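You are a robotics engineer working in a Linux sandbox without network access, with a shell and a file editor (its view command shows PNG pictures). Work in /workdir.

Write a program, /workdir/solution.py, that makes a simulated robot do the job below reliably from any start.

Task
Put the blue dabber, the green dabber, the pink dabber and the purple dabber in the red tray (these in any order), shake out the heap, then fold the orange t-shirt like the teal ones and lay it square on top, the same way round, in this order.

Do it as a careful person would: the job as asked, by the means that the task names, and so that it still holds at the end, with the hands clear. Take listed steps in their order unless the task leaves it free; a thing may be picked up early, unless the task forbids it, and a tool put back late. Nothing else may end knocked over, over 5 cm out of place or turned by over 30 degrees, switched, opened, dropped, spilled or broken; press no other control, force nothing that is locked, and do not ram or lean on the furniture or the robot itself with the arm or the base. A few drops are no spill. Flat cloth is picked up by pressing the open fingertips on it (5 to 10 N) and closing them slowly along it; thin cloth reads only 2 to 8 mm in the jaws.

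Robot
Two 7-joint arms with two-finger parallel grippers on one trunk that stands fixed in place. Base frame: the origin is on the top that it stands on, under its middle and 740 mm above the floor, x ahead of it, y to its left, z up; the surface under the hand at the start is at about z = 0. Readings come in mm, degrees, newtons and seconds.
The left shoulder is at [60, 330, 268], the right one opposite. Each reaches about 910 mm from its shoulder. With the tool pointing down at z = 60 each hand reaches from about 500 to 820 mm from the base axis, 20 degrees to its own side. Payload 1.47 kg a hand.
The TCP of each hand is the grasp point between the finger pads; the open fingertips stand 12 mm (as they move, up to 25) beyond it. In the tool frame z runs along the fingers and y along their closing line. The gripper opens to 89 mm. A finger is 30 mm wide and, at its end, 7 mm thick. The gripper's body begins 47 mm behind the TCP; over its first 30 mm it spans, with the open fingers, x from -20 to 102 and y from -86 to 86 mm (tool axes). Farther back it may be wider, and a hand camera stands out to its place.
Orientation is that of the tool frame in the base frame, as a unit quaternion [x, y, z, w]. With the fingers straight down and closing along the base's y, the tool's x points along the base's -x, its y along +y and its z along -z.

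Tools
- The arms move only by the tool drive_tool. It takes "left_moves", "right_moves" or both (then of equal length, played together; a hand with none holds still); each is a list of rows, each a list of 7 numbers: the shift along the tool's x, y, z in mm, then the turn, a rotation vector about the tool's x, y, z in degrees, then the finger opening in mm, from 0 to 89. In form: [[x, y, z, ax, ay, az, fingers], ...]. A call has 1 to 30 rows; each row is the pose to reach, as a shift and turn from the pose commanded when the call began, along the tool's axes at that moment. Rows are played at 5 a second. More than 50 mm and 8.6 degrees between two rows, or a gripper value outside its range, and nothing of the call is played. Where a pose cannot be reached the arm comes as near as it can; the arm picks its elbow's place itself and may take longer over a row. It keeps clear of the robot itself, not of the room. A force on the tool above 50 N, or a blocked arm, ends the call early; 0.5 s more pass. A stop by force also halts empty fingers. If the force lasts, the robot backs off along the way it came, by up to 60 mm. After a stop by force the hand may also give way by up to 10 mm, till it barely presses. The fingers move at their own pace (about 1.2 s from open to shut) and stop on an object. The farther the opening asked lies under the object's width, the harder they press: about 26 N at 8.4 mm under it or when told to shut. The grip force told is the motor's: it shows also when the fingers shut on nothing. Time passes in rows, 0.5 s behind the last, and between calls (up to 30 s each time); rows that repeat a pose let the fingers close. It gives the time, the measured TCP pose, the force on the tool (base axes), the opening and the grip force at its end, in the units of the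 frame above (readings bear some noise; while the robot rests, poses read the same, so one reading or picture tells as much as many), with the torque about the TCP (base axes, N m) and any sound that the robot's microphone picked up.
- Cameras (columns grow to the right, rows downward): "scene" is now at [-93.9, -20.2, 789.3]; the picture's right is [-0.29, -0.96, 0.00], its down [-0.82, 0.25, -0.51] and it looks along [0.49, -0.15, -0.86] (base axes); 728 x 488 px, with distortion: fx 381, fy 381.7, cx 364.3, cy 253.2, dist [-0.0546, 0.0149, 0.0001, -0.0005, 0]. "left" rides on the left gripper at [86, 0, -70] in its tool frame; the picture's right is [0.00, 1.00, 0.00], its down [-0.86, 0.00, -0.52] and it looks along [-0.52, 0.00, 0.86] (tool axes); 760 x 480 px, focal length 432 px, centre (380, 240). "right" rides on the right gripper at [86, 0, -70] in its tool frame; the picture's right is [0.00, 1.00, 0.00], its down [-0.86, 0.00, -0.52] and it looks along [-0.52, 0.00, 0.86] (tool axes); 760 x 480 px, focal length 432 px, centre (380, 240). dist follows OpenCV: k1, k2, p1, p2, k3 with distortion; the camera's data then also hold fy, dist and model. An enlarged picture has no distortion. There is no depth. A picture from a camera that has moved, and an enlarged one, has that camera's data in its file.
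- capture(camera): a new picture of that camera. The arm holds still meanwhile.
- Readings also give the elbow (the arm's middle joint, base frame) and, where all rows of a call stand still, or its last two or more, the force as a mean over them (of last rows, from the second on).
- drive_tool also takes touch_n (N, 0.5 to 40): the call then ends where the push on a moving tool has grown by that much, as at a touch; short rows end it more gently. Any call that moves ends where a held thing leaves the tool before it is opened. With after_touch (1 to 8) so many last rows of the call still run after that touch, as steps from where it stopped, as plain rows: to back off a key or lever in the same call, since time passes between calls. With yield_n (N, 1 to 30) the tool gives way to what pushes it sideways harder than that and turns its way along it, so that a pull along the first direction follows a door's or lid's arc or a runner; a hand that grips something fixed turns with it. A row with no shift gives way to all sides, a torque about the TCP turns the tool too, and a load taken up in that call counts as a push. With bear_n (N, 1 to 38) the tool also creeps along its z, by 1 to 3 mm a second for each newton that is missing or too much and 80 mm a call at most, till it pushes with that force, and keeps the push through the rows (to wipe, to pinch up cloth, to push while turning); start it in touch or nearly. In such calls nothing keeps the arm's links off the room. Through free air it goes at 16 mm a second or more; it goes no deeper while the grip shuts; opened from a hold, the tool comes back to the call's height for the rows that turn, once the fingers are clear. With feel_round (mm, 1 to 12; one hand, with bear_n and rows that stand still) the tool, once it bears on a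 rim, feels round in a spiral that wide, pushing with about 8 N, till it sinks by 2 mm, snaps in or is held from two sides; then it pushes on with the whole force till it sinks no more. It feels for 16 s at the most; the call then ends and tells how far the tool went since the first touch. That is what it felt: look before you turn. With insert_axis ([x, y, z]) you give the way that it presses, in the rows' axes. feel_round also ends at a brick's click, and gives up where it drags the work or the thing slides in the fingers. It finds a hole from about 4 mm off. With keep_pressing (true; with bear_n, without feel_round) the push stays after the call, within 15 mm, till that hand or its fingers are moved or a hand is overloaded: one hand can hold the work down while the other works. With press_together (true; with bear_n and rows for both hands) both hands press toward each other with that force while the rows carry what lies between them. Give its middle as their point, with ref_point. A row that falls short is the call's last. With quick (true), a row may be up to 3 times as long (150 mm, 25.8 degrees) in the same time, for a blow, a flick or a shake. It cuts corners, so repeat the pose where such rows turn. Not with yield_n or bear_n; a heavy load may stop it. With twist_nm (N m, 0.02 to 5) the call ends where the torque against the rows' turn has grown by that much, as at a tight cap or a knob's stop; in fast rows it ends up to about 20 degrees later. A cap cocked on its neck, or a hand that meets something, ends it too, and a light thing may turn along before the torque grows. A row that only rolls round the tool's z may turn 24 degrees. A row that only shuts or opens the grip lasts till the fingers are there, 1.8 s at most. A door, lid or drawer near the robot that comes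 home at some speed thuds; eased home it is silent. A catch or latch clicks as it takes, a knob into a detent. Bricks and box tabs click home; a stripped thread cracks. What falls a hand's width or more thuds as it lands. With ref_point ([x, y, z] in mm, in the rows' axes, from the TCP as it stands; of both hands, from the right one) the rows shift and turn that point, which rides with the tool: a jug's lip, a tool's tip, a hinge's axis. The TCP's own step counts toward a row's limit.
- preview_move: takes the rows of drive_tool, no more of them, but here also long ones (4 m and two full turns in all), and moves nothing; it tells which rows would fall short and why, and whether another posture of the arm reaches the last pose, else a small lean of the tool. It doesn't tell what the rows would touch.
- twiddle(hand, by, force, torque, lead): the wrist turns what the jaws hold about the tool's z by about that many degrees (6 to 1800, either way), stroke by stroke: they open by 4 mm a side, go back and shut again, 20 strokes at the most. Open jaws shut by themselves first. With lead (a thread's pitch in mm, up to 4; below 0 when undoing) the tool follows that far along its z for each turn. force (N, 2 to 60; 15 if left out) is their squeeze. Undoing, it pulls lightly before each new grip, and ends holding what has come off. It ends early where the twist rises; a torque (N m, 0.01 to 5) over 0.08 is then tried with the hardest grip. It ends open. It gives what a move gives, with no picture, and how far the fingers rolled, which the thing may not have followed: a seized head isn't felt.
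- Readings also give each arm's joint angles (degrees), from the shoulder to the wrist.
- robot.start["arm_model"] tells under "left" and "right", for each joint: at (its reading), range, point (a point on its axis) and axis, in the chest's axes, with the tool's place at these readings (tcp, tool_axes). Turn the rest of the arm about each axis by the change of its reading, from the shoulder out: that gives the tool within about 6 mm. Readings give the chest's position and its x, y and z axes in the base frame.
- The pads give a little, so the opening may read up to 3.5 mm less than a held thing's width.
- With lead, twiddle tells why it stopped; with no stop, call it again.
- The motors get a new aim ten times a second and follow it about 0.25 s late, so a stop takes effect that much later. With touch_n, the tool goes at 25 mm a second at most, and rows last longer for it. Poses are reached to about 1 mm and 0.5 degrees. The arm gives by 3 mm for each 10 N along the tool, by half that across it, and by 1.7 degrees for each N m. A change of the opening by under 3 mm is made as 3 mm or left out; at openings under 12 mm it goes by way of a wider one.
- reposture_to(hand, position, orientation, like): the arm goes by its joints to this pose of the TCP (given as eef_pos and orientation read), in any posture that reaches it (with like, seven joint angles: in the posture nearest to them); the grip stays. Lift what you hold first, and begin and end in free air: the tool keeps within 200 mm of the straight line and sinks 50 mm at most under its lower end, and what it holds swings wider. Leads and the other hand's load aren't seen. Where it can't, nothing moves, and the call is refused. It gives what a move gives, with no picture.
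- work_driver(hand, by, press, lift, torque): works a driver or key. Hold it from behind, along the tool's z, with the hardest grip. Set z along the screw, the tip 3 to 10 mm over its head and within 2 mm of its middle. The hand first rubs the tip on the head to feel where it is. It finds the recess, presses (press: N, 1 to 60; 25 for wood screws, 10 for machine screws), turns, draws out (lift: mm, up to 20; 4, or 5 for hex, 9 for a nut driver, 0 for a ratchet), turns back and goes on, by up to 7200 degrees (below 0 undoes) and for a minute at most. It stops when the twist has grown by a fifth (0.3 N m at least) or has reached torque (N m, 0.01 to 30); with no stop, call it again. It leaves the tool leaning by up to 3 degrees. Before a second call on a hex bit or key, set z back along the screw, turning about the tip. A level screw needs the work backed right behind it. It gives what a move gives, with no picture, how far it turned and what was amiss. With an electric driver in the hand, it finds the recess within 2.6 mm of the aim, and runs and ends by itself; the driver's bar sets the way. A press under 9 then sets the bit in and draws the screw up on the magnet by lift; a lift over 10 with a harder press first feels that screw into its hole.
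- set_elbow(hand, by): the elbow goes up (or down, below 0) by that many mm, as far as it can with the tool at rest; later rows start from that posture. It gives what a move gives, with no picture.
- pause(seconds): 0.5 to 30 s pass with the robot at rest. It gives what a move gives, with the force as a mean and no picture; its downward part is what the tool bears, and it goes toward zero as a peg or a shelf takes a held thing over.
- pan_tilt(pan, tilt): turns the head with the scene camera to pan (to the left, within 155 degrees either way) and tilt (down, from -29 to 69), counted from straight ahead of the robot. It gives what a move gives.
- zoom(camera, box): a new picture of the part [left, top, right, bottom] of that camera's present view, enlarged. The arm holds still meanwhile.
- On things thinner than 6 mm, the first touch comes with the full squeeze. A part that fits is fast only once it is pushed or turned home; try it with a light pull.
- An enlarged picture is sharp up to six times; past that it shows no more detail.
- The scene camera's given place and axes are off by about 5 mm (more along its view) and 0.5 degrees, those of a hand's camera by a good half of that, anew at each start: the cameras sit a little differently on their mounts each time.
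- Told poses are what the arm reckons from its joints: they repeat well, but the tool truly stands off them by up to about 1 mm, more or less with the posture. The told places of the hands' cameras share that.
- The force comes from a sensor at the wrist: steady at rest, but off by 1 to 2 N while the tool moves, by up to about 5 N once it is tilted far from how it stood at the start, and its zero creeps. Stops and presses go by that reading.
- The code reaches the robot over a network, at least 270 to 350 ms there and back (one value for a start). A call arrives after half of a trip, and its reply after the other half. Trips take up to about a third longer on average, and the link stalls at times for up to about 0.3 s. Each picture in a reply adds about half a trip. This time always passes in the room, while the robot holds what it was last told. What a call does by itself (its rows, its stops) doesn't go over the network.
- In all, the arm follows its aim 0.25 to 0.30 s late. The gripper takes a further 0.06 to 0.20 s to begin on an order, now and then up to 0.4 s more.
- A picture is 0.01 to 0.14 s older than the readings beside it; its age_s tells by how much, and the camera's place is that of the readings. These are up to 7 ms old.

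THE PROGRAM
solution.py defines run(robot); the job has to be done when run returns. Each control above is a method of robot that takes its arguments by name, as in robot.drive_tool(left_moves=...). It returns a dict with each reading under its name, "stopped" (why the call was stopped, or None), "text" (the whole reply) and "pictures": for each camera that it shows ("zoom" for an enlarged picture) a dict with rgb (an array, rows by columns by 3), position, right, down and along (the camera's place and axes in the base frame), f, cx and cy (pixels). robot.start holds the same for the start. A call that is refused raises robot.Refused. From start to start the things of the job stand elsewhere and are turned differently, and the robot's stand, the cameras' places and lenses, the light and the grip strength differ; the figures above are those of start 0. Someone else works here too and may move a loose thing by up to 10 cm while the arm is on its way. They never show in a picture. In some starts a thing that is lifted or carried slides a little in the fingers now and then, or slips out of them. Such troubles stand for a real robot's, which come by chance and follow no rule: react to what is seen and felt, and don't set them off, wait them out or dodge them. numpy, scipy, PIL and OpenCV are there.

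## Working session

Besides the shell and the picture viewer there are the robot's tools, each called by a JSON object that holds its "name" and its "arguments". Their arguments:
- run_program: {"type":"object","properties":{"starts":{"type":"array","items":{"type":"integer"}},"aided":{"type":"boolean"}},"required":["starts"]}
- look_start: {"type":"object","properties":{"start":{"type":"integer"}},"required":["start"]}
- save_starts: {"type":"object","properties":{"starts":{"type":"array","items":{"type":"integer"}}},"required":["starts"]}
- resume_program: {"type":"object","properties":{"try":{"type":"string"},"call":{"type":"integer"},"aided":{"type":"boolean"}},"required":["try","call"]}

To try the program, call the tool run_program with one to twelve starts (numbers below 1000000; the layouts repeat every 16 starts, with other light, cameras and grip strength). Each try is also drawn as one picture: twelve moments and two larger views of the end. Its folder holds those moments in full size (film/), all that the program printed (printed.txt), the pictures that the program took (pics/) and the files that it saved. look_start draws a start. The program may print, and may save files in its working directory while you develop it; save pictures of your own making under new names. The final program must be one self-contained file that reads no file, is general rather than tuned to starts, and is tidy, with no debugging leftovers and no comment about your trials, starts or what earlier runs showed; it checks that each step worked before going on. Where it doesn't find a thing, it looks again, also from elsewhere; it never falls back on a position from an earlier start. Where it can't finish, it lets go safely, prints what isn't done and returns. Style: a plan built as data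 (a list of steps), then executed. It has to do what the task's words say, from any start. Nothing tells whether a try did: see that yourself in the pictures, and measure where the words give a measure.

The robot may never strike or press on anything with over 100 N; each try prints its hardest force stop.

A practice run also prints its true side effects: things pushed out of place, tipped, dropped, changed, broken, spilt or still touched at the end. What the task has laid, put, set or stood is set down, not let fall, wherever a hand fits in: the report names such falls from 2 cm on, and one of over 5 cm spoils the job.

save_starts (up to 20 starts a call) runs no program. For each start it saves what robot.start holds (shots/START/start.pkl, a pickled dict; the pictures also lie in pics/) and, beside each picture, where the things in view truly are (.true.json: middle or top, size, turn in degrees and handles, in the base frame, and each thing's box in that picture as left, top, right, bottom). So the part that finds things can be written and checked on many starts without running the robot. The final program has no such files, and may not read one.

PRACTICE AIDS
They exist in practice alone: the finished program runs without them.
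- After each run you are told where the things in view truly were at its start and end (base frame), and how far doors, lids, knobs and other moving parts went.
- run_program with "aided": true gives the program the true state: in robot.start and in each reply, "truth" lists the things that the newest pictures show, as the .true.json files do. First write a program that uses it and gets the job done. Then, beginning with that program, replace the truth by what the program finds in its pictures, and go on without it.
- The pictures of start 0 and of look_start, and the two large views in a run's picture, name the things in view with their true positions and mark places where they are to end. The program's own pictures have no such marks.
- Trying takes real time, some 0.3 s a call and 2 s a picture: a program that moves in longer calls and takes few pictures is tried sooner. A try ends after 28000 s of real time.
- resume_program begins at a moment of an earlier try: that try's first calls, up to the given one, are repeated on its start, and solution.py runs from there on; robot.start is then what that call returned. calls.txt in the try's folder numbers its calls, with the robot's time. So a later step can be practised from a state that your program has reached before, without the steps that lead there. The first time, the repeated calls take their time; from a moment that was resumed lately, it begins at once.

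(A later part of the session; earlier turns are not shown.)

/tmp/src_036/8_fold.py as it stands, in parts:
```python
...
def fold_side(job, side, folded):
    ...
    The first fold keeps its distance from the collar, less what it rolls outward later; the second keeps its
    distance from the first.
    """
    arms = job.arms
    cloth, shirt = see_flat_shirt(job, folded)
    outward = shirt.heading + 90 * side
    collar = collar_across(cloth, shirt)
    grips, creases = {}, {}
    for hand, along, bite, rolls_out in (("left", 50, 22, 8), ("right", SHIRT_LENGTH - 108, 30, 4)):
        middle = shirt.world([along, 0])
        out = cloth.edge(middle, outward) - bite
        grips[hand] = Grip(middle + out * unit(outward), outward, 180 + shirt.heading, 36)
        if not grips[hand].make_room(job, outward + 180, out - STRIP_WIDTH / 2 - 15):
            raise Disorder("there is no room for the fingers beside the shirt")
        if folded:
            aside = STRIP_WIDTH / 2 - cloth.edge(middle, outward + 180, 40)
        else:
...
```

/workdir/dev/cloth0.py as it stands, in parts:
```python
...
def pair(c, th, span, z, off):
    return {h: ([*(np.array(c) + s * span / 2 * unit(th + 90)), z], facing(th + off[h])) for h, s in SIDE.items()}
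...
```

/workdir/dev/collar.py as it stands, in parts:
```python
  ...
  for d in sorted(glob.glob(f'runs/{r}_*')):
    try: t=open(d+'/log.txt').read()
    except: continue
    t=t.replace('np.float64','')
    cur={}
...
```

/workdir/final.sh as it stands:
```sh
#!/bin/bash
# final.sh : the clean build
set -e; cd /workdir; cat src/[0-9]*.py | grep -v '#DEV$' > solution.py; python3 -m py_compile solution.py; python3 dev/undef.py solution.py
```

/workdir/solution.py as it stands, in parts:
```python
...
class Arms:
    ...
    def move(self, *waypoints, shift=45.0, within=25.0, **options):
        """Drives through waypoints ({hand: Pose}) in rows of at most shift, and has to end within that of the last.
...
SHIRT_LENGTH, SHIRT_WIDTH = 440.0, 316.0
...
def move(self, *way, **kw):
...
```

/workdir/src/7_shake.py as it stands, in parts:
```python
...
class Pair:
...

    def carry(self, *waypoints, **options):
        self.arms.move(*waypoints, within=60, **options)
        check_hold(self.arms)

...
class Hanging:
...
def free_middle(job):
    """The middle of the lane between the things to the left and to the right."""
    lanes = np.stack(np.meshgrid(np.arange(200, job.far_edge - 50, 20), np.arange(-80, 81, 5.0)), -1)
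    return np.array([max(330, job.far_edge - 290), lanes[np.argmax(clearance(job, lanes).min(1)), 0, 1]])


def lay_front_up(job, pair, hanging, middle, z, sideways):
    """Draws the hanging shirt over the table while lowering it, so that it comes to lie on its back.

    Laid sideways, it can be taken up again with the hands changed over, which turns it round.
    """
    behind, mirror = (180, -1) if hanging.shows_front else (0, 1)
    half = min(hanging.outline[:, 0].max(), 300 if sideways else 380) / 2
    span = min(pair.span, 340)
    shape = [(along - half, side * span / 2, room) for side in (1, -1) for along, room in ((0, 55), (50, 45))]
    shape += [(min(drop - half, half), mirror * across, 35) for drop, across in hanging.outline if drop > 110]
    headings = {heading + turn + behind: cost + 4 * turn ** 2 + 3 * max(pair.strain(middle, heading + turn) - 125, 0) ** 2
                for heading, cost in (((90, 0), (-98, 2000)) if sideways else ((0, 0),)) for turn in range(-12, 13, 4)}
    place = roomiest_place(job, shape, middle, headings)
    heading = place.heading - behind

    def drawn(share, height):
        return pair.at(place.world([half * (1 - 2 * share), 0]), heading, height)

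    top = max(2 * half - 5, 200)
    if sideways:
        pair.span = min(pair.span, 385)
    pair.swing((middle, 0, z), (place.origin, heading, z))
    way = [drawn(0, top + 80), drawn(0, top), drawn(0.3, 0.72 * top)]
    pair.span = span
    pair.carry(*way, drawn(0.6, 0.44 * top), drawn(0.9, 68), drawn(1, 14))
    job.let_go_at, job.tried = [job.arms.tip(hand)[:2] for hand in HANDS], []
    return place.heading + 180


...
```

```bash
cd /workdir; grep -H "out of reach" runs/03[1-8]_*/log.txt | sed 's/runs\///; s/\/log.txt//; s/ w[0-9.]* F\[[-0-9,]*\]//g; s/hand out of reach, approached as far as the arm can//' | cut -c1-260; echo; grep -c "heading=2[67][0-9]\|heading=28[0-9]\|heading=25[0-9]" runs/03[378]_*/log.txt | awk -F: '{s+=$2} END {print s}'; sed -n '95,98p' runs/038_start163/calls.txt | cut -c1-700
```

```text
032_start102:#179 drive lay_on_pile t=335/1331 |l [328,321,298] e[8,350] j-11,116 |r [386,183,298] e[216,-117] j14,126 right : row 11 (row 11: the arm is stretched; short by 11.0 mm and 1.0 degrees)
032_start105:#97 set_e raise_elbows t=166/581 |l [149,-20,469] e[6,343] j27,-23 left : row 1
032_start105:#117 set_e raise_elbows t=211/834 |r [329,-175,546] e[70,-390] j-29,-48 right : row 1
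032_start106:#98 set_e raise_elbows t=168/514 |l [128,-3,469] e[2,363] j22,-21 left : row 1
032_start106:#118 set_e raise_elbows t=213/754 |r [332,-142,546] e[73,-361] j-26,-48 right : row 1
032_start108:#93 set_e raise_elbows t=161/544 |l [127,6,468] e[-24,359] j28,-26 left : row 1
032_start108:#113 set_e raise_elbows t=205/794 |r [331,-126,547] e[74,-350] j-23,-48 right : row 1
032_start111:#93 set_e raise_elbows t=158/576 |l [159,-15,470] e[5,344] j26,-33 left : row 1
032_start111:#113 set_e raise_elbows t=202/818 |r [330,-183,547] e[52,-378] j-20,-54 right : row 1
032_start96:#93 set_e raise_elbows t=154/504 |l [127,-10,471] e[0,359] j24,-21 left : row 1
032_start96:#113 set_e raise_elbows t=197/753 |r [332,-164,546] e[76,-382] j-31,-47 right : row 1
032_start98:#93 set_e raise_elbows t=161/506 |l [131,16,470] e[-11,377] j21,-23 left : row 1
032_start98:#113 set_e raise_elbows t=204/749 |r [332,-116,546] e[76,-342] j-22,-48 right : row 1
032_start99:#93 set_e raise_elbows t=155/496 |l [130,-5,469] e[-21,352] j30,-26 left : row 1
032_start99:#113 set_e raise_elbows t=197/734 |r [333,-139,546] e[76,-360] j-27,-48 right : row 1
033_start160000:#93 set_e raise_elbows t=148/423 |l [128,-5,470] e[-12,357] j27,-24 left : row 1
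033_start160000:#113 set_e raise_elbows t=189/621 |r [331,-164,547] e[75,-382] j-30,-47 right : row 1
033_start314162:#93 set_e raise_elbows t=161/470 |l [125,15,470] e[-24,371] j25,-25 left : row 1
033_start314162:#113 set_e raise_elbows t=204/690 |r [331,-118,546] e[76,-345] j-23,-47 right : row 1
033_start400003:#93 set_e raise_elbows t=151/444 |l [130,-5,470] e[-18,351] j30,-25 left : row 1
033_start400003:#113 set_e raise_elbows t=192/659 |r [330,-146,546] e[76,-371] j-29,-46 right : row 1
033_start45610:#98 set_e raise_elbows t=163/480 |l [127,-3,470] e[6,367] j20,-20 left : row 1
033_start45610:#118 set_e raise_elbows t=210/705 |r [328,-141,547] e[71,-365] j-25,-47 right : row 1
033_start7885:#93 set_e raise_elbows t=151/455 |l [131,-5,470] e[2,363] j22,-21 left : row 1
033_start7885:#113 set_e raise_elbows t=194/680 |r [330,-136,547] e[72,-359] j-24,-47 right : row 1
033_start800007:#93 set_e raise_elbows t=158/417 |l [148,-9,469] e[13,357] j20,-22 left : row 1
033_start900008:#142 set_e raise_elbows t=254/914 |r [330,-122,547] e[72,-346] j-20,-48 right : row 1
033_start900008:#165 set_e raise_elbows t=300/1076 |r [329,-131,548] e[71,-353] j-22,-48 right : row 1
033_start900008:#199 set_e raise_elbows t=357/1297 |r [332,-131,546] e[70,-350] j-20,-49 right : row 1
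033_start900008:#222 set_e raise_elbows t=401/1479 |r [329,-131,547] e[71,-355] j-23,-48 right : row 1
033_start900008:#249 set_e raise_elbows t=454/1641 |r [332,-132,547] e[70,-351] j-21,-49 right : row 1
033_start900008:#276 set_e raise_elbows t=505/1774 |r [331,-130,546] e[70,-351] j-20,-49 right : row 1
033_start990009:#93 set_e raise_elbows t=152/388 |l [127,-1,469] e[-23,355] j30,-30 left : row 1
033_start990009:#113 set_e raise_elbows t=197/617 |r [332,-170,547] e[50,-359] j-12,-55 right : row 1
034_start112:#93 set_e raise_elbows t=149/347 |l [126,-6,470] e[-14,356] j28,-23 left : row 1
034_start112:#117 set_e raise_elbows t=199/588 |r [331,-166,544] e[43,-350] j-6,-57 right : row 1
034_start112:#148 drive pinch t=257/787 |l [112,-152,147] e[145,241] j63,93 left : row 15 (row 15: the arm would meet the other arm; short by 7.0 mm and 0.0 degrees)
034_start112:#211 set_e raise_elbows t=390/1400 |l [328,64,467] e[32,322] j19,40 left : row 1
034_start112:#235 set_e raise_elbows t=435/1645 |r [330,-216,467] e[2,-417] j-15,33 right : row 1
034_start112:#240 set_e raise_elbows t=446/1722 |l [130,8,469] e[-5,372] j21,146 left : row 1
034_start112:#241 set_e raise_elbows t=447/1728 |r [529,-78,470] e[168,-247] j-29,-55 right : row 1
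034_start112:#261 set_e raise_elbows t=486/1874 |r [332,-163,546] e[58,-364] j-18,-53 right : row 1
034_start112:#266 set_e raise_elbows t=495/1938 |l [198,-16,549] e[65,297] j23,58 left : row 1
034_start112:#267 set_e raise_elbows t=496/1943 |r [458,-57,550] e[126,-275] j-22,-139 right : row 1
034_start112:#287 set_e raise_elbows t=540/2103 |r [331,-170,547] e[64,-379] j-25,-50 right : row 1
034_start113:#208 set_e raise_elbows t=383/1310 |l [331,77,469] e[10,302] j32,33 left : row 1
034_start113:#213 set_e raise_elbows t=392/1415 |l [331,86,470] e[36,343] j4,41 left : row 1
034_start113:#237 set_e raise_elbows t=440/1685 |l [123,-14,470] e[40,368] j7,-13 left : row 1
034_start116:#208 set_e raise_elbows t=393/1299 |l [330,110,468] e[-1,317] j22,30 left : row 1
034_start116:#213 set_e raise_elbows t=402/1384 |l [330,124,470] e[-6,319] j21,28 left : row 1
034_start116:#233 set_e raise_elbows t=441/1593 |l [328,113,468] e[57,394] j-22,-132 left : row 1
034_start117:#208 set_e raise_elbows t=396/1418 |l [330,47,469] e[33,302] j34,39 left : row 1
034_start117:#213 set_e raise_elbows t=405/1497 |l [331,62,470] e[22,304] j33,37 left : row 1
034_start117:#237 set_e raise_elbows t=454/1770 |l [164,-49,470] e[22,315] j37,-23 left : row 1
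034_start117:#261 set_e raise_elbows t=503/2014 |l [124,-5,468] e[45,376] j3,156 left : row 1
034_start117:#262 set_e raise_elbows t=504/2024 |r [536,-96,470] e[173,-253] j-26,-56 right : row 1
034_start117:#282 set_e raise_elbows t=548/2200 |r [331,-180,546] e[54,-375] j-20,-54 right : row 1
034_start118:#208 set_e raise_elbows t=386/1284 |l [330,89,468] e[6,305] j30,31 left : row 1
034_start118:#213 set_e raise_elbows t=394/1363 |l [330,103,470] e[0,307] j27,30 left : row 1
034_start118:#260 set_e raise_elbows t=483/1893 |l [149,39,471] e[23,404] j4,149 left : row 1
034_start118:#261 set_e raise_elbows t=484/1906 |r [510,-40,470] e[158,-236] j-34,-51 right : row 1
034_start118:#380 set_e raise_elbows t=708/2781 |r [330,-132,546] e[68,-352] j-19,-49 right : row 1
034_start119:#95 set_e raise_elbows t=157/369 |l [140,-14,470] e[5,352] j24,-22 left : row 1
034_start119:#115 set_e raise_elbows t=199/575 |r [330,-116,547] e[72,-342] j-18,-48 right : row 1
034_start119:#208 set_e raise_elbows t=387/1451 |l [329,117,468] e[-9,312] j24,28 left : row 1
034_start119:#213 set_e raise_elbows t=395/1553 |l [308,106,470] e[4,349] j10,34 left : row 1
034_start119:#237 set_e raise_elbows t=442/1852 |l [155,-9,469] e[1,348] j26,-25 left : row 1
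034_start119:#257 set_e raise_elbows t=481/2014 |r [332,-187,466] e[13,-405] j-14,36 right : row 1
034_start119:#285 set_e raise_elbows t=532/2245 |l [194,20,549] e[25,312] j34,54 left : row 1
034_start120:#208 set_e raise_elbows t=389/1484 |l [330,98,466] e[3,312] j26,32 left : row 1
034_start120:#213 set_e raise_elbows t=396/1559 |l [331,111,470] e[-1,314] j24,30 left : row 1
034_start120:#233 set_e raise_elbows t=436/1763 |l [330,185,467] e[-9,373] j-2,-151 left : row 1
034_start120:#238 set_e raise_elbows t=447/1831 |l [126,-9,468] e[-10,355] j28,-23 left : row 1
034_start121:#93 set_e raise_elbows t=158/368 |l [130,-6,468] e[-17,352] j30,-29 left : row 1
034_start121:#113 set_e raise_elbows t=202/558 |r [332,-175,547] e[51,-366] j-16,-54 right : row 1
034_start121:#206 set_e raise_elbows t=396/1372 |l [330,46,467] e[34,306] j32,40 left : row 1
034_start121:#211 set_e raise_elbows t=404/1442 |l [330,59,471] e[30,306] j31,38 left : row 1
034_start121:#231 set_e raise_elbows t=441/1627 |l [330,132,467] e[48,401] j-20,-134 left : row 1
034_start121:#236 set_e raise_elbows t=452/1716 |l [132,-34,469] e[19,340] j26,-18 left : row 1
034_start124:#93 set_e raise_elbows t=158/365 |l [129,5,472] e[-22,359] j28,-26 left : row 1
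034_start124:#113 set_e raise_elbows t=202/541 |r [332,-124,546] e[74,-350] j-24,-48 right : row 1
034_start124:#210 set_e raise_elbows t=403/1463 |l [331,100,466] e[18,336] j12,36 left : row 1
034_start124:#238 set_e raise_elbows t=459/1753 |l [151,4,470] e[18,371] j13,-20 left : row 1
034_start124:#258 set_e raise_elbows t=500/1890 |l [329,208,467] e[9,421] j-17,-144 left : row 1
034_start126:#208 set_e raise_elbows t=394/1494 |l [329,119,468] e[12,347] j7,35 left : row 1
034_start126:#236 set_e raise_elbows t=447/1826 |l [220,59,469] e[-37,345] j24,124 left : row 1
034_start126:#305 drive open_hands t=585/2426 |l [177,112,49] e[-2,361] j23,-38 |r [187,-64,52] e[3,-304] j52,-36 right : row 1 (row 1: the arm can't take that pose from this posture; short by 0.0 mm and 4.0 degrees)
034_start126:#322 set_e raise_elbows t=616/2530 |r [331,-146,467] e[44,-408] j-20,44 right : row 1
034_start126:#327 set_e raise_elbows t=626/2600 |r [340,-174,470] e[12,-381] j-8,33 right : row 1
034_start126:#369 set_e raise_elbows t=711/2918 |l [331,143,546] e[73,367] j-27,-47 left : row 1
034_start127:#96 set_e raise_elbows t=155/381 |l [161,-17,470] e[-6,334] j32,-36 left : row 1
034_start127:#116 set_e raise_elbows t=196/578 |r [331,-180,546] e[46,-365] j-14,-56 right : row 1
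034_start127:#209 set_e raise_elbows t=383/1456 |l [332,42,466] e[48,313] j22,-137 left : row 1
034_start127:#214 set_e raise_elbows t=391/1575 |l [323,61,470] e[30,321] j21,-136 left : row 1
034_start127:#234 set_e raise_elbows t=428/1760 |l [330,126,468] e[42,390] j-16,-136 left : row 1
034_start127:#239 set_e raise_elbows t=438/1831 |l [165,-18,470] e[18,343] j22,-32 left : row 1
035_start128:#109 set_e raise_elbows t=183/379 |l [128,-5,471] e[-11,357] j27,-23 left : row 1
035_start128:#133 set_e raise_elbows t=236/617 |r [332,-162,546] e[71,-375] j-28,-48 right : row 1
035_start129:#160 set_e raise_elbows t=268/710 |l [332,186,467] e[14,403] j-14,-145 left : row 1
035_start129:#188 set_e raise_elbows t=323/965 |r [330,-144,548] e[77,-370] j-30,-46 right : row 1
035_start129:#211 set_e raise_elbows t=368/1126 |l [329,196,468] e[4,407] j-13,-145 left : row 1
035_start129:#235 set_e raise_elbows t=416/1314 |l [332,112,547] e[79,336] j-22,-47 left : row 1
035_start130:#117 set_e raise_elbows t=198/475 |l [330,176,468] e[2,382] j-6,-147 left : row 1
035_start130:#217 set_e raise_elbows t=401/1374 |l [212,10,469] e[-1,336] j26,-35 left : row 1
035_start130:#241 set_e raise_elbows t=448/1577 |l [156,52,470] e[1,404] j9,143 left : row 1
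035_start130:#284 set_e raise_elbows t=531/1821 |l [329,194,469] e[-3,394] j-9,-148 left : row 1
035_start130:#308 set_e raise_elbows t=580/1968 |r [333,-108,547] e[79,-336] j-22,-47 right : row 1
035_start130:#313 set_e raise_elbows t=590/2009 |l [198,25,550] e[14,306] j39,50 left : row 1
035_start130:#314 set_e raise_elbows t=591/2013 |r [457,1,549] e[127,-258] j-25,-139 right : row 1
035_start130:#356 set_e raise_elbows t=677/2293 |r [329,-110,549] e[82,-345] j-29,-45 right : row 1
035_start130:#383 set_e raise_elbows t=729/2438 |r [329,-117,548] e[75,-344] j-22,-47 right : row 1
035_start130:#406 set_e raise_elbows t=774/2537 |r [330,-117,548] e[76,-344] j-23,-47 right : row 1
035_start130:#440 set_e raise_elbows t=831/2689 |r [329,-115,547] e[75,-343] j-21,-46 right : row 1
035_start130:#467 set_e raise_elbows t=883/2831 |r [328,-115,548] e[75,-343] j-21,-47 right : row 1
035_start130:#490 set_e raise_elbows t=928/2942 |r [330,-112,548] e[77,-341] j-22,-47 right : row 1
035_start130:#513 set_e raise_elbows t=972/3052 |r [329,-116,548] e[75,-344] j-21,-47 right : row 1
035_start130:#540 set_e raise_elbows t=1025/3188 |r [329,-113,548] e[77,-343] j-22,-47 right : row 1
035_start130:#563 set_e raise_elbows t=1070/3285 |r [328,-114,548] e[77,-344] j-23,-46 right : row 1
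035_start130:#586 set_e raise_elbows t=1116/3394 |l [328,211,468] e[3,417] j-15,-146 left : row 1
035_start130:#633 set_e raise_elbows t=1205/3649 |l [329,188,469] e[24,422] j-19,-140 left : row 1
035_start130:#664 set_e raise_elbows t=1260/3810 |r [327,-103,549] e[81,-339] j-25,-45 right : row 1
035_start130:#718 drive pinch t=1371/4206 |l [114,-151,145] e[152,242] j66,90 left : row 15 (row 15: the arm would meet the other arm; short by 4.0 mm and 0.0 degrees)
035_start131:#93 set_e raise_elbows t=161/344 |l [132,-5,470] e[-17,352] j30,-25 left : row 1
035_start131:#113 set_e raise_elbows t=204/497 |r [331,-147,547] e[74,-370] j-28,-47 right : row 1
035_start131:#138 set_e raise_elbows t=253/724 |l [331,165,467] e[49,427] j-25,-134 left : row 1
035_start131:#143 set_e raise_elbows t=261/768 |l [298,205,470] e[2,434] j-15,-129 left : row 1
035_start131:#186 set_e raise_elbows t=350/1094 |r [333,-140,548] e[68,-353] j-20,-50 right : row 1
035_start131:#191 set_e raise_elbows t=359/1140 |l [195,5,550] e[33,304] j39,52 left : row 1
035_start131:#192 set_e raise_elbows t=360/1145 |r [460,-37,550] e[128,-268] j-23,-138 right : row 1
035_start131:#212 set_e raise_elbows t=406/1282 |r [331,-147,546] e[66,-363] j-22,-49 right : row 1
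035_start131:#269 set_e raise_elbows t=512/1613 |r [330,-209,468] e[1,-406] j-13,32 right : row 1
035_start131:#343 set_e raise_elbows t=654/2144 |l [167,-15,471] e[4,338] j28,-26 left : row 1
035_start131:#416 set_e raise_elbows t=793/2541 |l [331,184,467] e[6,395] j-10,-146 left : row 1
035_start131:#440 set_e raise_elbows t=838/2654 |l [329,153,467] e[15,385] j-8,-143 left : row 1
035_start131:#464 set_e raise_elbows t=886/2779 |r [330,-126,548] e[82,-357] j-31,-45 right : row 1
035_start131:#499 set_e raise_elbows t=948/2967 |l [116,-13,469] e[34,368] j10,-13 left : row 1
035_start131:#523 set_e raise_elbows t=997/3100 |l [180,18,470] e[35,379] j3,146 left : row 1
035_start131:#543 set_e raise_elbows t=1042/3193 |r [328,-142,548] e[76,-369] j-29,-45 right : row 1
035_start131:#613 set_e raise_elbows t=1174/3497 |l [332,179,467] e[28,418] j-19,-140 left : row 1
035_start131:#618 set_e raise_elbows t=1186/3549 |l [114,-14,469] e[15,363] j19,-16 left : row 1
035_start131:#619 set_e raise_elbows t=1187/3554 |r [543,-20,469] e[189,-267] j21,-53 right : row 1
035_start131:#712 set_e raise_elbows t=1372/4310 |l [114,-16,468] e[-6,354] j29,-20 left : row 1
035_start131:#732 set_e raise_elbows t=1412/4508 |r [331,-208,467] e[-7,-395] j-9,30 right : row 1
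035_start131:#779 set_e raise_elbows t=1500/4862 |r [332,-142,546] e[70,-362] j-24,-48 right : row 1
035_start131:#784 set_e raise_elbows t=1509/4906 |l [190,5,549] e[36,308] j35,53 left : row 1
035_start131:#785 set_e raise_elbows t=1511/4911 |r [467,-40,545] e[125,-266] j-35,-140 right : row 1
035_start131:#836 set_e raise_elbows t=1610/5114 |r [330,-146,547] e[65,-363] j-21,-49 right : row 1
035_start131:#904 set_e raise_elbows t=1747/5472 |l [330,164,467] e[17,393] j-11,-143 left : row 1
035_start131:#928 set_e raise_elbows t=1793/5601 |l [331,155,467] e[37,409] j-19,-137 left : row 1
035_start131:#956 set_e raise_elbows t=1849/5786 |l [134,-15,470] e[21,358] j17,-18 left : row 1
035_start131:#976 set_e raise_elbows t=1886/5874 |l [331,160,467] e[33,410] j-18,-138 left : row 1
< truncated lines 152-290 >
...7,469] e[165,-240] j-22,-48 right : row 1
037_start146:#139 set_e raise_elbows t=249/775 |l [327,143,548] e[79,374] j-30,-44 left : row 1
037_start146:#163 set_e raise_elbows t=301/958 |r [330,-161,466] e[14,-389] j-9,37 right : row 1
037_start147:#97 set_e raise_elbows t=160/368 |l [129,-4,471] e[-6,360] j25,-22 left : row 1
037_start147:#117 set_e raise_elbows t=202/528 |r [329,-140,547] e[70,-361] j-24,-48 right : row 1
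037_start147:#146 set_e raise_elbows t=261/785 |l [330,184,467] e[14,407] j-14,-143 left : row 1
037_start147:#170 set_e raise_elbows t=311/992 |l [330,165,468] e[40,421] j-22,-137 left : row 1
037_start147:#217 set_e raise_elbows t=404/1385 |l [330,131,468] e[48,401] j-20,-134 left : row 1
037_start149:#148 drive pinch t=251/744 |l [104,-145,145] e[68,241] j-0,71 left : row 1 (row 1: the arm would meet the other arm; short by 7.0 mm and 0.0 degrees)
037_start149:#194 set_e raise_elbows t=348/1208 |l [187,-11,470] e[4,335] j28,-34 left : row 1
037_start149:#241 set_e raise_elbows t=439/1799 |l [114,10,470] e[-26,366] j28,144 left : row 1
037_start149:#242 set_e raise_elbows t=440/1806 |r [523,-79,470] e[168,-249] j-27,-55 right : row 1
037_start149:#262 set_e raise_elbows t=479/1969 |r [328,-247,468] e[-29,-391] j-8,23 right : row 1
037_start149:#294 set_e raise_elbows t=539/2338 |l [190,-5,550] e[56,309] j20,58 left : row 1
037_start149:#314 set_e raise_elbows t=581/2504 |l [332,118,467] e[51,388] j-19,-135 left : row 1
037_start149:#319 set_e raise_elbows t=592/2567 |l [142,-16,469] e[5,350] j25,-22 left : row 1
037_start149:#339 set_e raise_elbows t=634/2700 |r [332,-188,547] e[61,-389] j-26,-51 right : row 1
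037_start150:#204 set_e raise_elbows t=392/1269 |l [331,94,469] e[5,305] j29,31 left : row 1
037_start150:#209 set_e raise_elbows t=401/1402 |l [330,118,471] e[18,352] j4,37 left : row 1
037_start150:#229 set_e raise_elbows t=442/1594 |r [331,-190,467] e[31,-430] j-22,41 right : row 1
037_start150:#302 set_e raise_elbows t=588/2262 |l [328,121,549] e[77,351] j-26,-46 left : row 1
037_start150:#326 set_e raise_elbows t=642/2451 |r [332,-135,547] e[68,-352] j-19,-49 right : row 1
037_start151:#105 set_e raise_elbows t=178/358 |l [140,-10,470] e[-4,351] j27,-24 left : row 1
037_start151:#125 set_e raise_elbows t=221/534 |r [330,-117,547] e[72,-343] j-19,-48 right : row 1
037_start151:#171 set_e raise_elbows t=307/877 |l [331,198,468] e[22,425] j-20,-142 left : row 1
037_start151:#176 set_e raise_elbows t=319/963 |l [128,5,470] e[-23,361] j28,-25 left : row 1
037_start151:#200 set_e raise_elbows t=366/1233 |l [167,54,469] e[-43,372] j22,132 left : row 1
037_start151:#220 set_e raise_elbows t=406/1468 |l [329,188,468] e[22,420] j-18,-141 left : row 1
037_start151:#225 set_e raise_elbows t=417/1639 |l [131,-14,472] e[5,355] j24,-21 left : row 1
037_start151:#245 set_e raise_elbows t=457/1907 |l [329,217,469] e[24,446] j-23,-140 left : row 1
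037_start151:#269 set_e raise_elbows t=507/2217 |l [328,213,469] e[-11,396] j-9,-151 left : row 1
037_start151:#297 set_e raise_elbows t=563/2507 |l [188,14,548] e[29,314] j32,56 left : row 1
037_start152:#207 set_e raise_elbows t=396/1345 |l [328,96,466] e[7,323] j20,-146 left : row 1
037_start152:#212 set_e raise_elbows t=407/1494 |l [205,6,470] e[-9,330] j31,-36 left : row 1
037_start152:#236 set_e raise_elbows t=458/1797 |l [178,38,469] e[-9,376] j16,137 left : row 1
037_start152:#237 set_e raise_elbows t=459/1805 |r [481,-28,470] e[159,-242] j-19,-46 right : row 1
037_start152:#261 set_e raise_elbows t=508/2035 |l [120,6,468] e[-11,369] j24,-22 left : row 1
037_start152:#304 set_e raise_elbows t=589/2449 |l [328,154,469] e[40,414] j-20,-136 left : row 1
037_start152:#309 set_e raise_elbows t=601/2534 |l [127,5,471] e[3,372] j19,-20 left : row 1
037_start152:#333 set_e raise_elbows t=645/2697 |l [379,206,470] e[40,397] j-24,-145 left : row 1
037_start152:#353 set_e raise_elbows t=687/2816 |r [331,-199,466] e[4,-405] j-13,34 right : row 1
037_start152:#377 set_e raise_elbows t=733/2965 |r [328,-208,467] e[-15,-387] j-6,28 right : row 1
037_start152:#401 set_e raise_elbows t=778/3096 |l [331,211,466] e[-18,380] j-4,-154 left : row 1
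037_start152:#429 set_e raise_elbows t=835/3289 |l [189,20,549] e[28,320] j28,52 left : row 1
037_start152:#449 set_e raise_elbows t=880/3396 |r [331,-123,547] e[71,-344] j-18,-49 right : row 1
037_start153:#93 set_e raise_elbows t=149/389 |l [148,-20,469] e[6,342] j28,-23 left : row 1
037_start153:#113 set_e raise_elbows t=191/577 |r [330,-168,547] e[69,-381] j-28,-49 right : row 1
037_start153:#138 set_e raise_elbows t=245/803 |r [331,-237,467] e[-1,-426] j-18,32 right : row 1
037_start153:#143 set_e raise_elbows t=254/862 |r [330,-299,471] e[-30,-413] j-16,20 right : row 1
037_start153:#163 set_e raise_elbows t=295/1028 |r [329,-163,548] e[60,-371] j-21,-51 right : row 1
037_start153:#255 set_e raise_elbows t=473/1912 |r [330,-213,467] e[-6,-404] j-11,31 right : row 1
037_start153:#306 set_e raise_elbows t=577/2483 |l [119,1,470] e[-12,366] j25,146 left : row 1
037_start153:#307 set_e raise_elbows t=578/2489 |r [538,-91,469] e[172,-250] j-28,-56 right : row 1
037_start153:#327 set_e raise_elbows t=623/2618 |l [328,86,548] e[82,324] j-20,-45 left : row 1
037_start154:#113 set_e raise_elbows t=181/426 |l [135,-5,469] e[47,376] j1,-14 left : row 1
037_start154:#133 set_e raise_elbows t=222/596 |r [330,-140,547] e[71,-362] j-25,-48 right : row 1
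037_start154:#233 set_e raise_elbows t=419/1428 |l [216,-9,470] e[25,333] j21,-30 left : row 1
037_start154:#257 set_e raise_elbows t=464/1690 |l [143,-10,469] e[-12,345] j30,-26 left : row 1
037_start154:#281 set_e raise_elbows t=512/1957 |l [166,25,469] e[14,382] j10,144 left : row 1
037_start154:#282 set_e raise_elbows t=513/1966 |r [494,-45,470] e[162,-246] j-20,-48 right : row 1
037_start154:#329 set_e raise_elbows t=610/2425 |l [180,22,469] e[6,369] j15,140 left : row 1
037_start155:#213 set_e raise_elbows t=395/1376 |l [331,107,467] e[55,385] j-19,-133 left : row 1
037_start155:#260 set_e raise_elbows t=490/1955 |r [330,-179,468] e[2,-388] j-7,33 right : row 1
037_start155:#284 set_e raise_elbows t=536/2217 |r [330,-174,467] e[9,-392] j-10,35 right : row 1
037_start157:#93 set_e raise_elbows t=153/342 |l [129,-4,470] e[-6,357] j26,-23 left : row 1
037_start157:#117 set_e raise_elbows t=200/565 |r [333,-134,546] e[73,-353] j-23,-49 right : row 1
037_start157:#259 set_e raise_elbows t=489/1862 |l [330,89,468] e[9,310] j27,32 left : row 1
037_start157:#264 set_e raise_elbows t=497/1939 |l [331,101,471] e[3,311] j26,31 left : row 1
037_start157:#288 set_e raise_elbows t=544/2314 |l [254,11,470] e[25,327] j23,131 left : row 1
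037_start157:#289 set_e raise_elbows t=545/2323 |r [406,-22,470] e[112,-273] j-24,-38 right : row 1
037_start157:#313 set_e raise_elbows t=594/2554 |l [166,-4,470] e[-14,340] j31,-30 left : row 1
037_start157:#424 set_e raise_elbows t=803/3221 |r [329,-192,468] e[10,-411] j-14,36 right : row 1
037_start159:#126 set_e raise_elbows t=214/524 |l [330,102,467] e[58,383] j-20,-132 left : row 1
037_start159:#154 set_e raise_elbows t=270/793 |r [376,-269,471] e[12,-397] j-20,13 right : row 1
037_start159:#178 set_e raise_elbows t=320/1048 |r [374,-286,471] e[-8,-352] j-4,14 right : row 1
037_start159:#206 set_e raise_elbows t=373/1282 |l [190,-30,547] e[72,288] j23,62 left : row 1
038_start150:#208 set_e raise_elbows t=408/1441 |l [368,96,468] e[35,307] j28,31 left : row 1
038_start150:#213 set_e raise_elbows t=417/1507 |l [369,104,469] e[35,307] j27,30 left : row 1
038_start150:#233 set_e raise_elbows t=456/1673 |l [370,136,467] e[57,372] j-21,-142 left : row 1
038_start153:#94 set_e raise_elbows t=150/444 |l [139,-2,470] e[-11,356] j26,-29 left : row 1
038_start153:#119 set_e raise_elbows t=200/685 |r [267,-157,547] e[53,-411] j-18,-10 right : row 1
038_start153:#121 set_e raise_elbows t=203/708 |r [328,-172,546] e[47,-366] j-14,-54 right : row 1
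038_start153:#147 set_e raise_elbows t=257/937 |r [330,-158,548] e[73,-376] j-29,-48 right : row 1
038_start159:#112 set_e raise_elbows t=194/643 |l [367,99,466] e[78,366] j-31,-136 left : row 1
038_start159:#117 set_e raise_elbows t=205/761 |l [265,184,470] e[9,438] j-13,-122 left : row 1
038_start159:#141 set_e raise_elbows t=251/1001 |r [380,-266,472] e[16,-392] j-20,33 right : row 1
038_start159:#346 set_e raise_elbows t=673/2709 |l [368,47,468] e[72,306] j21,-139 left : row 1
038_start159:#351 set_e raise_elbows t=681/2754 |l [351,67,469] e[46,315] j20,-133 left : row 1
038_start159:#372 set_e raise_elbows t=720/2864 |l [366,122,467] e[61,370] j-22,-140 left : row 1
038_start159:#378 set_e raise_elbows t=732/2920 |r [570,-67,471] e[192,-278] j19,-55 right : row 1
038_start161:#174 set_e raise_elbows t=296/993 |l [238,155,359] e[18,503] j-16,-95 left : row 1
038_start161:#176 set_e raise_elbows t=299/1018 |l [329,176,468] e[-6,373] j-2,-149 left : row 1
038_start161:#206 set_e raise_elbows t=358/1320 |l [189,5,547] e[47,316] j21,56 left : row 1
038_start163:#97 drive carry t=157/422 |l [175,-93,430] e[40,337] j15,-18 |r [560,-101,428] e[201,-271] j6,-64 left : row 3 (row 3: the arm would meet the other arm; short by 4.0 mm and 1.0 degrees)
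038_start163:#143 set_e raise_elbows t=254/950 |r [368,-187,467] e[38,-395] j-21,34 right : row 1
038_start163:#149 set_e raise_elbows t=264/1045 |r [489,-160,470] e[125,-292] j-35,-20 right : row 1
038_start163:#152 set_e raise_elbows t=269/1091 |r [551,-52,469] e[172,-241] j-28,-54 right : row 1
038_start163:#174 set_e raise_elbows t=316/1300 |r [368,-146,547] e[84,-336] j-27,-55 right : row 1
038_start164:#114 set_e raise_elbows t=194/611 |r [332,-145,467] e[59,-418] j-26,48 right : row 1
038_start164:#120 set_e raise_elbows t=204/692 |r [450,-127,470] e[105,-310] j-49,-11 right : row 1
038_start164:#122 set_e raise_elbows t=208/728 |l [145,60,470] e[-35,396] j17,138 left : row 1
038_start164:#123 set_e raise_elbows t=209/743 |r [513,-21,470] e[163,-238] j-24,-48 right : row 1
038_start165:#302 set_e raise_elbows t=567/2277 |l [330,149,470] e[43,408] j-20,-136 left : row 1
038_start165:#307 set_e raise_elbows t=577/2331 |l [334,186,470] e[6,391] j-10,-143 left : row 1
038_start165:#332 set_e raise_elbows t=624/2490 |l [168,-2,547] e[46,316] j22,60 left : row 1
038_start165:#353 set_e raise_elbows t=669/2629 |r [264,-168,547] e[5,-380] j-2,-22 right : row 1
038_start165:#490 set_e raise_elbows t=944/3441 |r [329,-170,468] e[36,-422] j-21,43 right : row 1
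038_start165:#495 set_e raise_elbows t=954/3482 |r [395,-145,471] e[75,-371] j-32,-2 right : row 1
038_start165:#497 set_e raise_elbows t=957/3499 |l [158,-2,470] e[-2,355] j23,142 left : row 1
038_start165:#498 set_e raise_elbows t=958/3505 |r [423,-58,470] e[106,-288] j-36,-42 right : row 1
038_start165:#519 set_e raise_elbows t=1002/3607 |l [329,92,468] e[70,384] j-26,-130 left : row 1
038_start165:#545 set_e raise_elbows t=1052/3719 |l [332,118,467] e[51,391] j-19,-135 left : row 1
038_start165:#599 set_e raise_elbows t=1161/3967 |l [192,-5,551] e[58,304] j22,58 left : row 1
038_start167:#94 set_e raise_elbows t=160/420 |l [170,83,469] e[-47,391] j16,-63 left : row 1
038_start167:#96 set_e raise_elbows t=163/451 |l [156,-9,469] e[23,357] j15,-21 left : row 1
038_start167:#163 set_e raise_elbows t=294/1011 |l [330,200,468] e[16,422] j-18,-142 left : row 1
038_start167:#170 set_e raise_elbows t=307/1114 |l [138,11,471] e[-18,364] j25,-26 left : row 1
038_start167:#195 set_e raise_elbows t=354/1390 |r [445,-121,469] e[102,-309] j-19,-10 right : row 1
038_start167:#197 set_e raise_elbows t=357/1421 |l [152,58,470] e[-29,394] j16,138 left : row 1
038_start167:#219 set_e raise_elbows t=403/1616 |r [331,-108,546] e[77,-336] j-20,-47 right : row 1
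038_start172:#117 set_e raise_elbows t=194/661 |r [330,-128,547] e[73,-353] j-23,-48 right : row 1
038_start172:#164 set_e raise_elbows t=274/979 |l [330,182,467] e[19,410] j-16,-142 left : row 1
038_start172:#189 set_e raise_elbows t=322/1210 |r [275,-101,548] e[67,-367] j-19,-10 right : row 1
038_start172:#191 set_e raise_elbows t=325/1227 |r [329,-113,549] e[81,-345] j-28,-45 right : row 1
038_start172:#246 set_e raise_elbows t=429/1731 |l [158,42,470] e[3,396] j10,143 left : row 1
038_start172:#268 set_e raise_elbows t=474/1892 |r [328,-124,548] e[71,-351] j-21,-47 right : row 1
038_start172:#365 set_e raise_elbows t=674/2646 |l [330,99,466] e[17,333] j14,36 left : row 1
038_start172:#370 set_e raise_elbows t=683/2719 |l [258,95,469] e[-16,369] j10,83 left : row 1
038_start172:#372 set_e raise_elbows t=686/2744 |l [217,30,470] e[-14,340] j25,129 left : row 1
038_start172:#393 set_e raise_elbows t=725/2862 |l [329,116,467] e[46,386] j-16,-135 left : row 1
038_start173:#94 set_e raise_elbows t=158/414 |l [157,79,469] e[-46,397] j16,-60 left : row 1
038_start173:#96 set_e raise_elbows t=162/452 |l [138,-4,468] e[5,362] j21,-22 left : row 1
038_start173:#121 set_e raise_elbows t=207/668 |r [332,-138,546] e[67,-353] j-20,-50 right : row 1
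038_start173:#240 set_e raise_elbows t=442/1833 |l [332,135,467] e[43,397] j-18,-136 left : row 1
038_start173:#288 set_e raise_elbows t=530/2228 |l [332,156,467] e[36,407] j-18,-138 left : row 1
038_start173:#295 set_e raise_elbows t=543/2303 |l [140,-5,470] e[34,371] j8,-16 left : row 1
038_start173:#315 set_e raise_elbows t=580/2437 |l [330,184,467] e[14,407] j-14,-143 left : row 1
038_start173:#367 set_e raise_elbows t=676/2794 |l [194,14,551] e[44,316] j24,54 left : row 1
038_start174:#205 set_e raise_elbows t=391/1461 |l [367,121,466] e[24,309] j25,27 left : row 1
038_start174:#210 set_e raise_elbows t=399/1534 |l [368,139,470] e[17,311] j23,25 left : row 1
038_start174:#236 set_e raise_elbows t=449/1828 |r [489,-125,471] e[137,-280] j-25,-16 right : row 1
038_start174:#239 set_e raise_elbows t=454/1852 |r [552,-18,470] e[175,-240] j-19,-49 right : row 1
038_start174:#308 set_e raise_elbows t=589/2364 |l [368,221,467] e[23,400] j-20,29 left : row 1
038_start174:#313 set_e raise_elbows t=597/2418 |l [368,277,470] e[-2,387] j-15,18 left : row 1
038_start174:#426 set_e raise_elbows t=822/3143 |l [369,125,468] e[24,309] j25,27 left : row 1
038_start174:#431 set_e raise_elbows t=830/3219 |l [368,140,470] e[16,310] j23,25 left : row 1
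038_start174:#456 set_e raise_elbows t=880/3398 |r [369,-228,470] e[21,-399] j-20,28 right : row 1
038_start174:#477 set_e raise_elbows t=920/3497 |l [367,190,466] e[34,393] j-20,33 left : row 1
038_start174:#482 set_e raise_elbows t=929/3534 |l [364,220,470] e[25,409] j-22,23 left : row 1
038_start174:#504 set_e raise_elbows t=969/3626 |r [370,-170,466] e[48,-390] j-23,36 right : row 1
038_start174:#510 set_e raise_elbows t=980/3667 |r [490,-125,470] e[136,-275] j-33,-17 right : row 1
038_start174:#513 set_e raise_elbows t=985/3685 |r [551,-18,469] e[170,-232] j-30,-51 right : row 1

53
95 153.8 s reposture_to
96 155.4 s drive_tool
97 157.1 s drive_tool
98 158.2 s drive_tool
```

```bash
cd /workdir; for d in runs/038_* runs/033_*; do awk -v d=$d '/place .*heading=2[5-8][0-9]/ {p=1; print d, $0; next} /release/ {p=0} /SETBACK/ {p=0} p&&/^#/ {last=$0; a[++n]=$0} !p&&n {print "   " a[n-1]; print "   " a[n]; n=0}' $d/log.txt; done | sed 's/runs\///; s/ w[0-9.]* F\[[-0-9,]*\]//g; s/np.float64//; s/place.*origin=array//' | cut -c1-170 | head -90
```

```text
038_start150     ([368., 5.]), heading=258))
   #262 drive carry t=514/1950 |l [212,38,470] e[-7,360] j18,132 |r [520,-30,471] e[175,-254] j-2,-46 
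   #263 drive carry t=519/1989 |l [243,185,39] e[0,356] j10,111 |r [554,116,40] e[254,-154] j-0,-36 
038_start150     ([368., 25.]), heading=258))
   #311 repos reposture t=614/2354 |l [180,64,470] e[13,411] j3,142 
   #312 drive carry t=618/2384 |l [233,206,39] e[4,399] j-13,121 |r [565,134,39] e[257,-140] j-3,-37 
038_start153     ([330., -15.]), heading=266))
   #94 set_e raise_elbows t=150/444 |l [139,-2,470] e[-11,356] j26,-29 left hand out of reach, approached as far as the arm can: row 1
   #95 drive carry t=155/497 |l [171,146,40] e[-25,379] j24,-48 |r [510,121,38] e[240,-162] j4,-39 
038_start159     ([386., -50.]), heading=266))
   #378 set_e raise_elbows t=732/2920 |r [570,-67,471] e[192,-278] j19,-55 right hand out of reach, approached as far as the arm can: row 1
   #379 drive carry t=737/2941 |l [228,113,40] e[45,337] j6,-44 |r [568,85,39] e[281,-196] j16,-38 
038_start163     ([368., -10.]), heading=270))
   #96 drive carry t=155/405 |l [176,-10,470] e[31,354] j11,-22 |r [556,-14,470] e[185,-257] j8,-56 
   #97 drive carry t=157/422 |l [175,-93,430] e[40,337] j15,-18 |r [560,-101,428] e[201,-271] j6,-64 left hand out of reach, approached as far as the arm can: row 3 (row 
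038_start163     ([368., -10.]), heading=258))
   #152 set_e raise_elbows t=269/1091 |r [551,-52,469] e[172,-241] j-28,-54 right hand out of reach, approached as far as the arm can: row 1
   #153 drive carry t=275/1147 |l [234,172,40] e[25,386] j-10,126 |r [564,100,38] e[230,-128] j-20,-47 
038_start164     ([330., 20.]), heading=258))
   #123 set_e raise_elbows t=209/743 |r [513,-21,470] e[163,-238] j-24,-48 right hand out of reach, approached as far as the arm can: row 1
   #124 drive carry t=214/785 |l [197,200,39] e[-27,378] j12,115 |r [527,131,38] e[224,-132] j-12,-39 
038_start165     ([330., -50.]), heading=270))
   #257 drive carry t=482/1908 |l [193,-49,469] e[50,318] j17,-22 |r [466,-48,469] e[153,-266] j1,-55 
   #258 drive carry t=486/1946 |l [196,53,40] e[57,309] j18,-29 |r [466,51,38] e[206,-197] j1,-46 
038_start165     ([290., -30.]), heading=258))
   #498 set_e raise_elbows t=958/3505 |r [423,-58,470] e[106,-288] j-36,-42 right hand out of reach, approached as far as the arm can: row 1
   #499 drive carry t=964/3528 |l [189,145,39] e[-13,370] j20,121 |r [455,89,40] e[146,-128] j-31,-48 
038_start165     ([310., -50.]), heading=270))
   #525 drive carry t=1014/3647 |l [145,-49,469] e[46,330] j13,-15 |r [475,-50,471] e[158,-259] j-6,-57 
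   #526 drive carry t=1020/3669 |l [144,102,40] e[29,372] j10,-24 |r [475,100,41] e[210,-169] j-2,-45 
038_start167     ([350., -10.]), heading=270))
   #96 set_e raise_elbows t=163/451 |l [156,-9,469] e[23,357] j15,-21 left hand out of reach, approached as far as the arm can: row 1
   #97 drive carry t=168/501 |l [178,144,40] e[3,390] j8,-38 |r [520,140,40] e[245,-152] j3,-43 
038_start167     ([330., 10.]), heading=270))
   #170 set_e raise_elbows t=307/1114 |l [138,11,471] e[-18,364] j25,-26 left hand out of reach, approached as far as the arm can: row 1
   #171 drive carry t=312/1157 |l [160,137,40] e[-25,384] j26,-43 |r [503,133,39] e[255,-175] j15,-36 
038_start167     ([330., 20.]), heading=258))
   #197 set_e raise_elbows t=357/1421 |l [152,58,470] e[-29,394] j16,138 left hand out of reach, approached as far as the arm can: row 1
   #198 drive carry t=362/1471 |l [197,200,39] e[-25,381] j10,116 |r [527,128,36] e[229,-137] j-9,-38 
038_start172     ([330., 5.]), heading=270))
   #95 drive carry t=153/444 |l [138,5,470] e[23,378] j10,-18 |r [520,1,469] e[173,-247] j-1,-54 
   #96 drive carry t=158/511 |l [161,154,40] e[6,406] j5,-33 |r [500,152,37] e[235,-144] j2,-41 
038_start172     ([330., 5.]), heading=258))
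   #246 set_e raise_elbows t=429/1731 |l [158,42,470] e[3,396] j10,143 left hand out of reach, approached as far as the arm can: row 1
   #247 drive carry t=434/1769 |l [197,186,39] e[-4,395] j1,124 |r [530,115,39] e[247,-164] j4,-32 
038_start172     ([330., 5.]), heading=258))
   #372 set_e raise_elbows t=686/2744 |l [217,30,470] e[-14,340] j25,129 left hand out of reach, approached as far as the arm can: row 1
   #373 drive carry t=691/2774 |l [248,178,40] e[-1,339] j19,107 |r [475,127,40] e[204,-147] j-7,-34 
038_start173     ([330., -5.]), heading=270))
   #96 set_e raise_elbows t=162/452 |l [138,-4,468] e[5,362] j21,-22 left hand out of reach, approached as far as the arm can: row 1
   #97 drive carry t=167/506 |l [161,148,39] e[-16,391] j19,-39 |r [502,143,38] e[236,-152] j3,-41 
038_start173     ([330., -5.]), heading=270))
   #295 set_e raise_elbows t=543/2303 |l [140,-5,470] e[34,371] j8,-16 left hand out of reach, approached as far as the arm can: row 1
   #296 drive carry t=548/2334 |l [160,146,40] e[14,406] j2,-30 |r [504,143,40] e[254,-168] j14,-36 
038_start174     ([368., 25.]), heading=258))
   #239 set_e raise_elbows t=454/1852 |r [552,-18,470] e[175,-240] j-19,-49 right hand out of reach, approached as far as the arm can: row 1
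   #240 drive carry t=459/1881 |l [225,172,39] e[18,386] j-6,126 |r [558,99,40] e[236,-143] j-12,-43 
038_start174     ([368., 25.]), heading=258))
   #513 set_e raise_elbows t=985/3685 |r [551,-18,469] e[170,-232] j-30,-51 right hand out of reach, approached as far as the arm can: row 1
   #514 drive carry t=989/3706 |l [229,189,39] e[8,393] j-8,123 |r [563,117,39] e[231,-124] j-20,-45 
033_start160000     ([330., -5.]), heading=270))
   #93 set_e raise_elbows t=148/423 |l [128,-5,470] e[-12,357] j27,-24 left hand out of reach, approached as far as the arm can: row 1
   #94 drive carry t=154/468 |l [160,144,40] e[-28,384] j26,-43 |r [499,145,39] e[233,-149] j2,-42 
033_start314162     ([330., 15.]), heading=270))
   #93 set_e raise_elbows t=161/470 |l [125,15,470] e[-24,371] j25,-25 left hand out of reach, approached as far as the arm can: row 1
   #94 drive carry t=166/524 |l [162,163,40] e[-32,385] j24,-43 |r [502,165,40] e[235,-139] j2,-41 
033_start400003     ([330., -5.]), heading=270))
   #93 set_e raise_elbows t=151/444 |l [130,-5,470] e[-18,351] j30,-25 left hand out of reach, approached as far as the arm can: row 1
   #94 drive carry t=156/500 |l [159,147,40] e[-36,383] j29,-45 |r [502,145,40] e[241,-156] j6,-40 
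033_start45610     ([330., -5.]), heading=270))
   #98 set_e raise_elbows t=163/480 |l [127,-3,470] e[6,367] j20,-20 left hand out of reach, approached as far as the arm can: row 1
   #99 drive carry t=169/526 |l [162,146,39] e[-12,391] j17,-38 |r [503,141,38] e[239,-155] j5,-40 
033_start7885     ([330., -5.]), heading=270))
   #93 set_e raise_elbows t=151/455 |l [131,-5,470] e[2,363] j22,-21 left hand out of reach, approached as far as the arm can: row 1
   #94 drive carry t=156/507 |l [160,145,39] e[-16,391] j19,-39 |r [504,142,38] e[236,-151] j3,-41 
033_start800007     ([350., -10.]), heading=270))
   #93 set_e raise_elbows t=158/417 |l [148,-9,469] e[13,357] j20,-22 left hand out of reach, approached as far as the arm can: row 1
   #94 drive carry t=163/471 |l [180,144,40] e[-7,382] j15,-41 |r [521,139,39] e[244,-152] j3,-43 
033_start990009     ([330., -15.]), heading=266))
   #93 set_e raise_elbows t=152/388 |l [127,-1,469] e[-23,355] j30,-30 left hand out of reach, approached as far as the arm can: row 1
   #94 drive carry t=157/441 |l [172,147,39] e[-31,374] j28,-51 |r [510,122,40] e[239,-162] j4,-39 
```

```bash
cd /workdir; python3 - <<'EOF'
def sub(f,a,b):
    t=open(f).read(); assert t.count(a)==1,(f,a,t.count(a)); open(f,'w').write(t.replace(a,b))
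sub('src/7_shake.py','job.far_edge - 290','job.far_edge - 310')
sub('src/7_shake.py','''    def carry(self, *waypoints, **options):
        self.arms.move(*waypoints, within=60, **options)''','''    def carry(self, *waypoints, within=60, **options):
        self.arms.move(*waypoints, within=within, **options)''')
sub('src/7_shake.py','''    way = [drawn(0, top + 80), drawn(0, top), drawn(0.3, 0.72 * top)]
    pair.span = span
    pair.carry(*way, drawn(0.6, 0.44 * top), drawn(0.9, 68), drawn(1, 14))''','''    pair.carry(drawn(0, top + 80), drawn(0, top), within=150)       # a hand may have to stop short of the other arm
    stretched = drawn(0.3, 0.72 * top)
    pair.span = span
    pair.carry(stretched, drawn(0.6, 0.44 * top), drawn(0.9, 68), drawn(1, 14))''')
sub('src/8_fold.py','''(("left", 50, 22, 8), ("right", SHIRT_LENGTH - 108, 30, 4))''','''(("left", 50, 22, 6), ("right", SHIRT_LENGTH - 108, 30, 1))''')
EOF
./final.sh; wc -l solution.py; grep -n -i "DEV\|note(\|draw(\|truth\|FORCED\|open(" solution.py | grep -v "MORPH_OPEN\|lies_open" | head; awk 'length>125' solution.py | wc -l; rm -rf /tmp/src_039; cp -r src /tmp/src_039; for n in 5002 15003 25005 35007 45011 55015 65014 75022 85000 95009 105012 115017; do echo -n "$n:$((n%16)) "; done
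```

```text
undefined set()
unused {'_', 'run'}
twice []
1629 solution.py
4
5002:10 15003:11 25005:13 35007:15 45011:3 55015:7 65014:6 75022:14 85000:8 95009:1 105012:4 115017:9 
```

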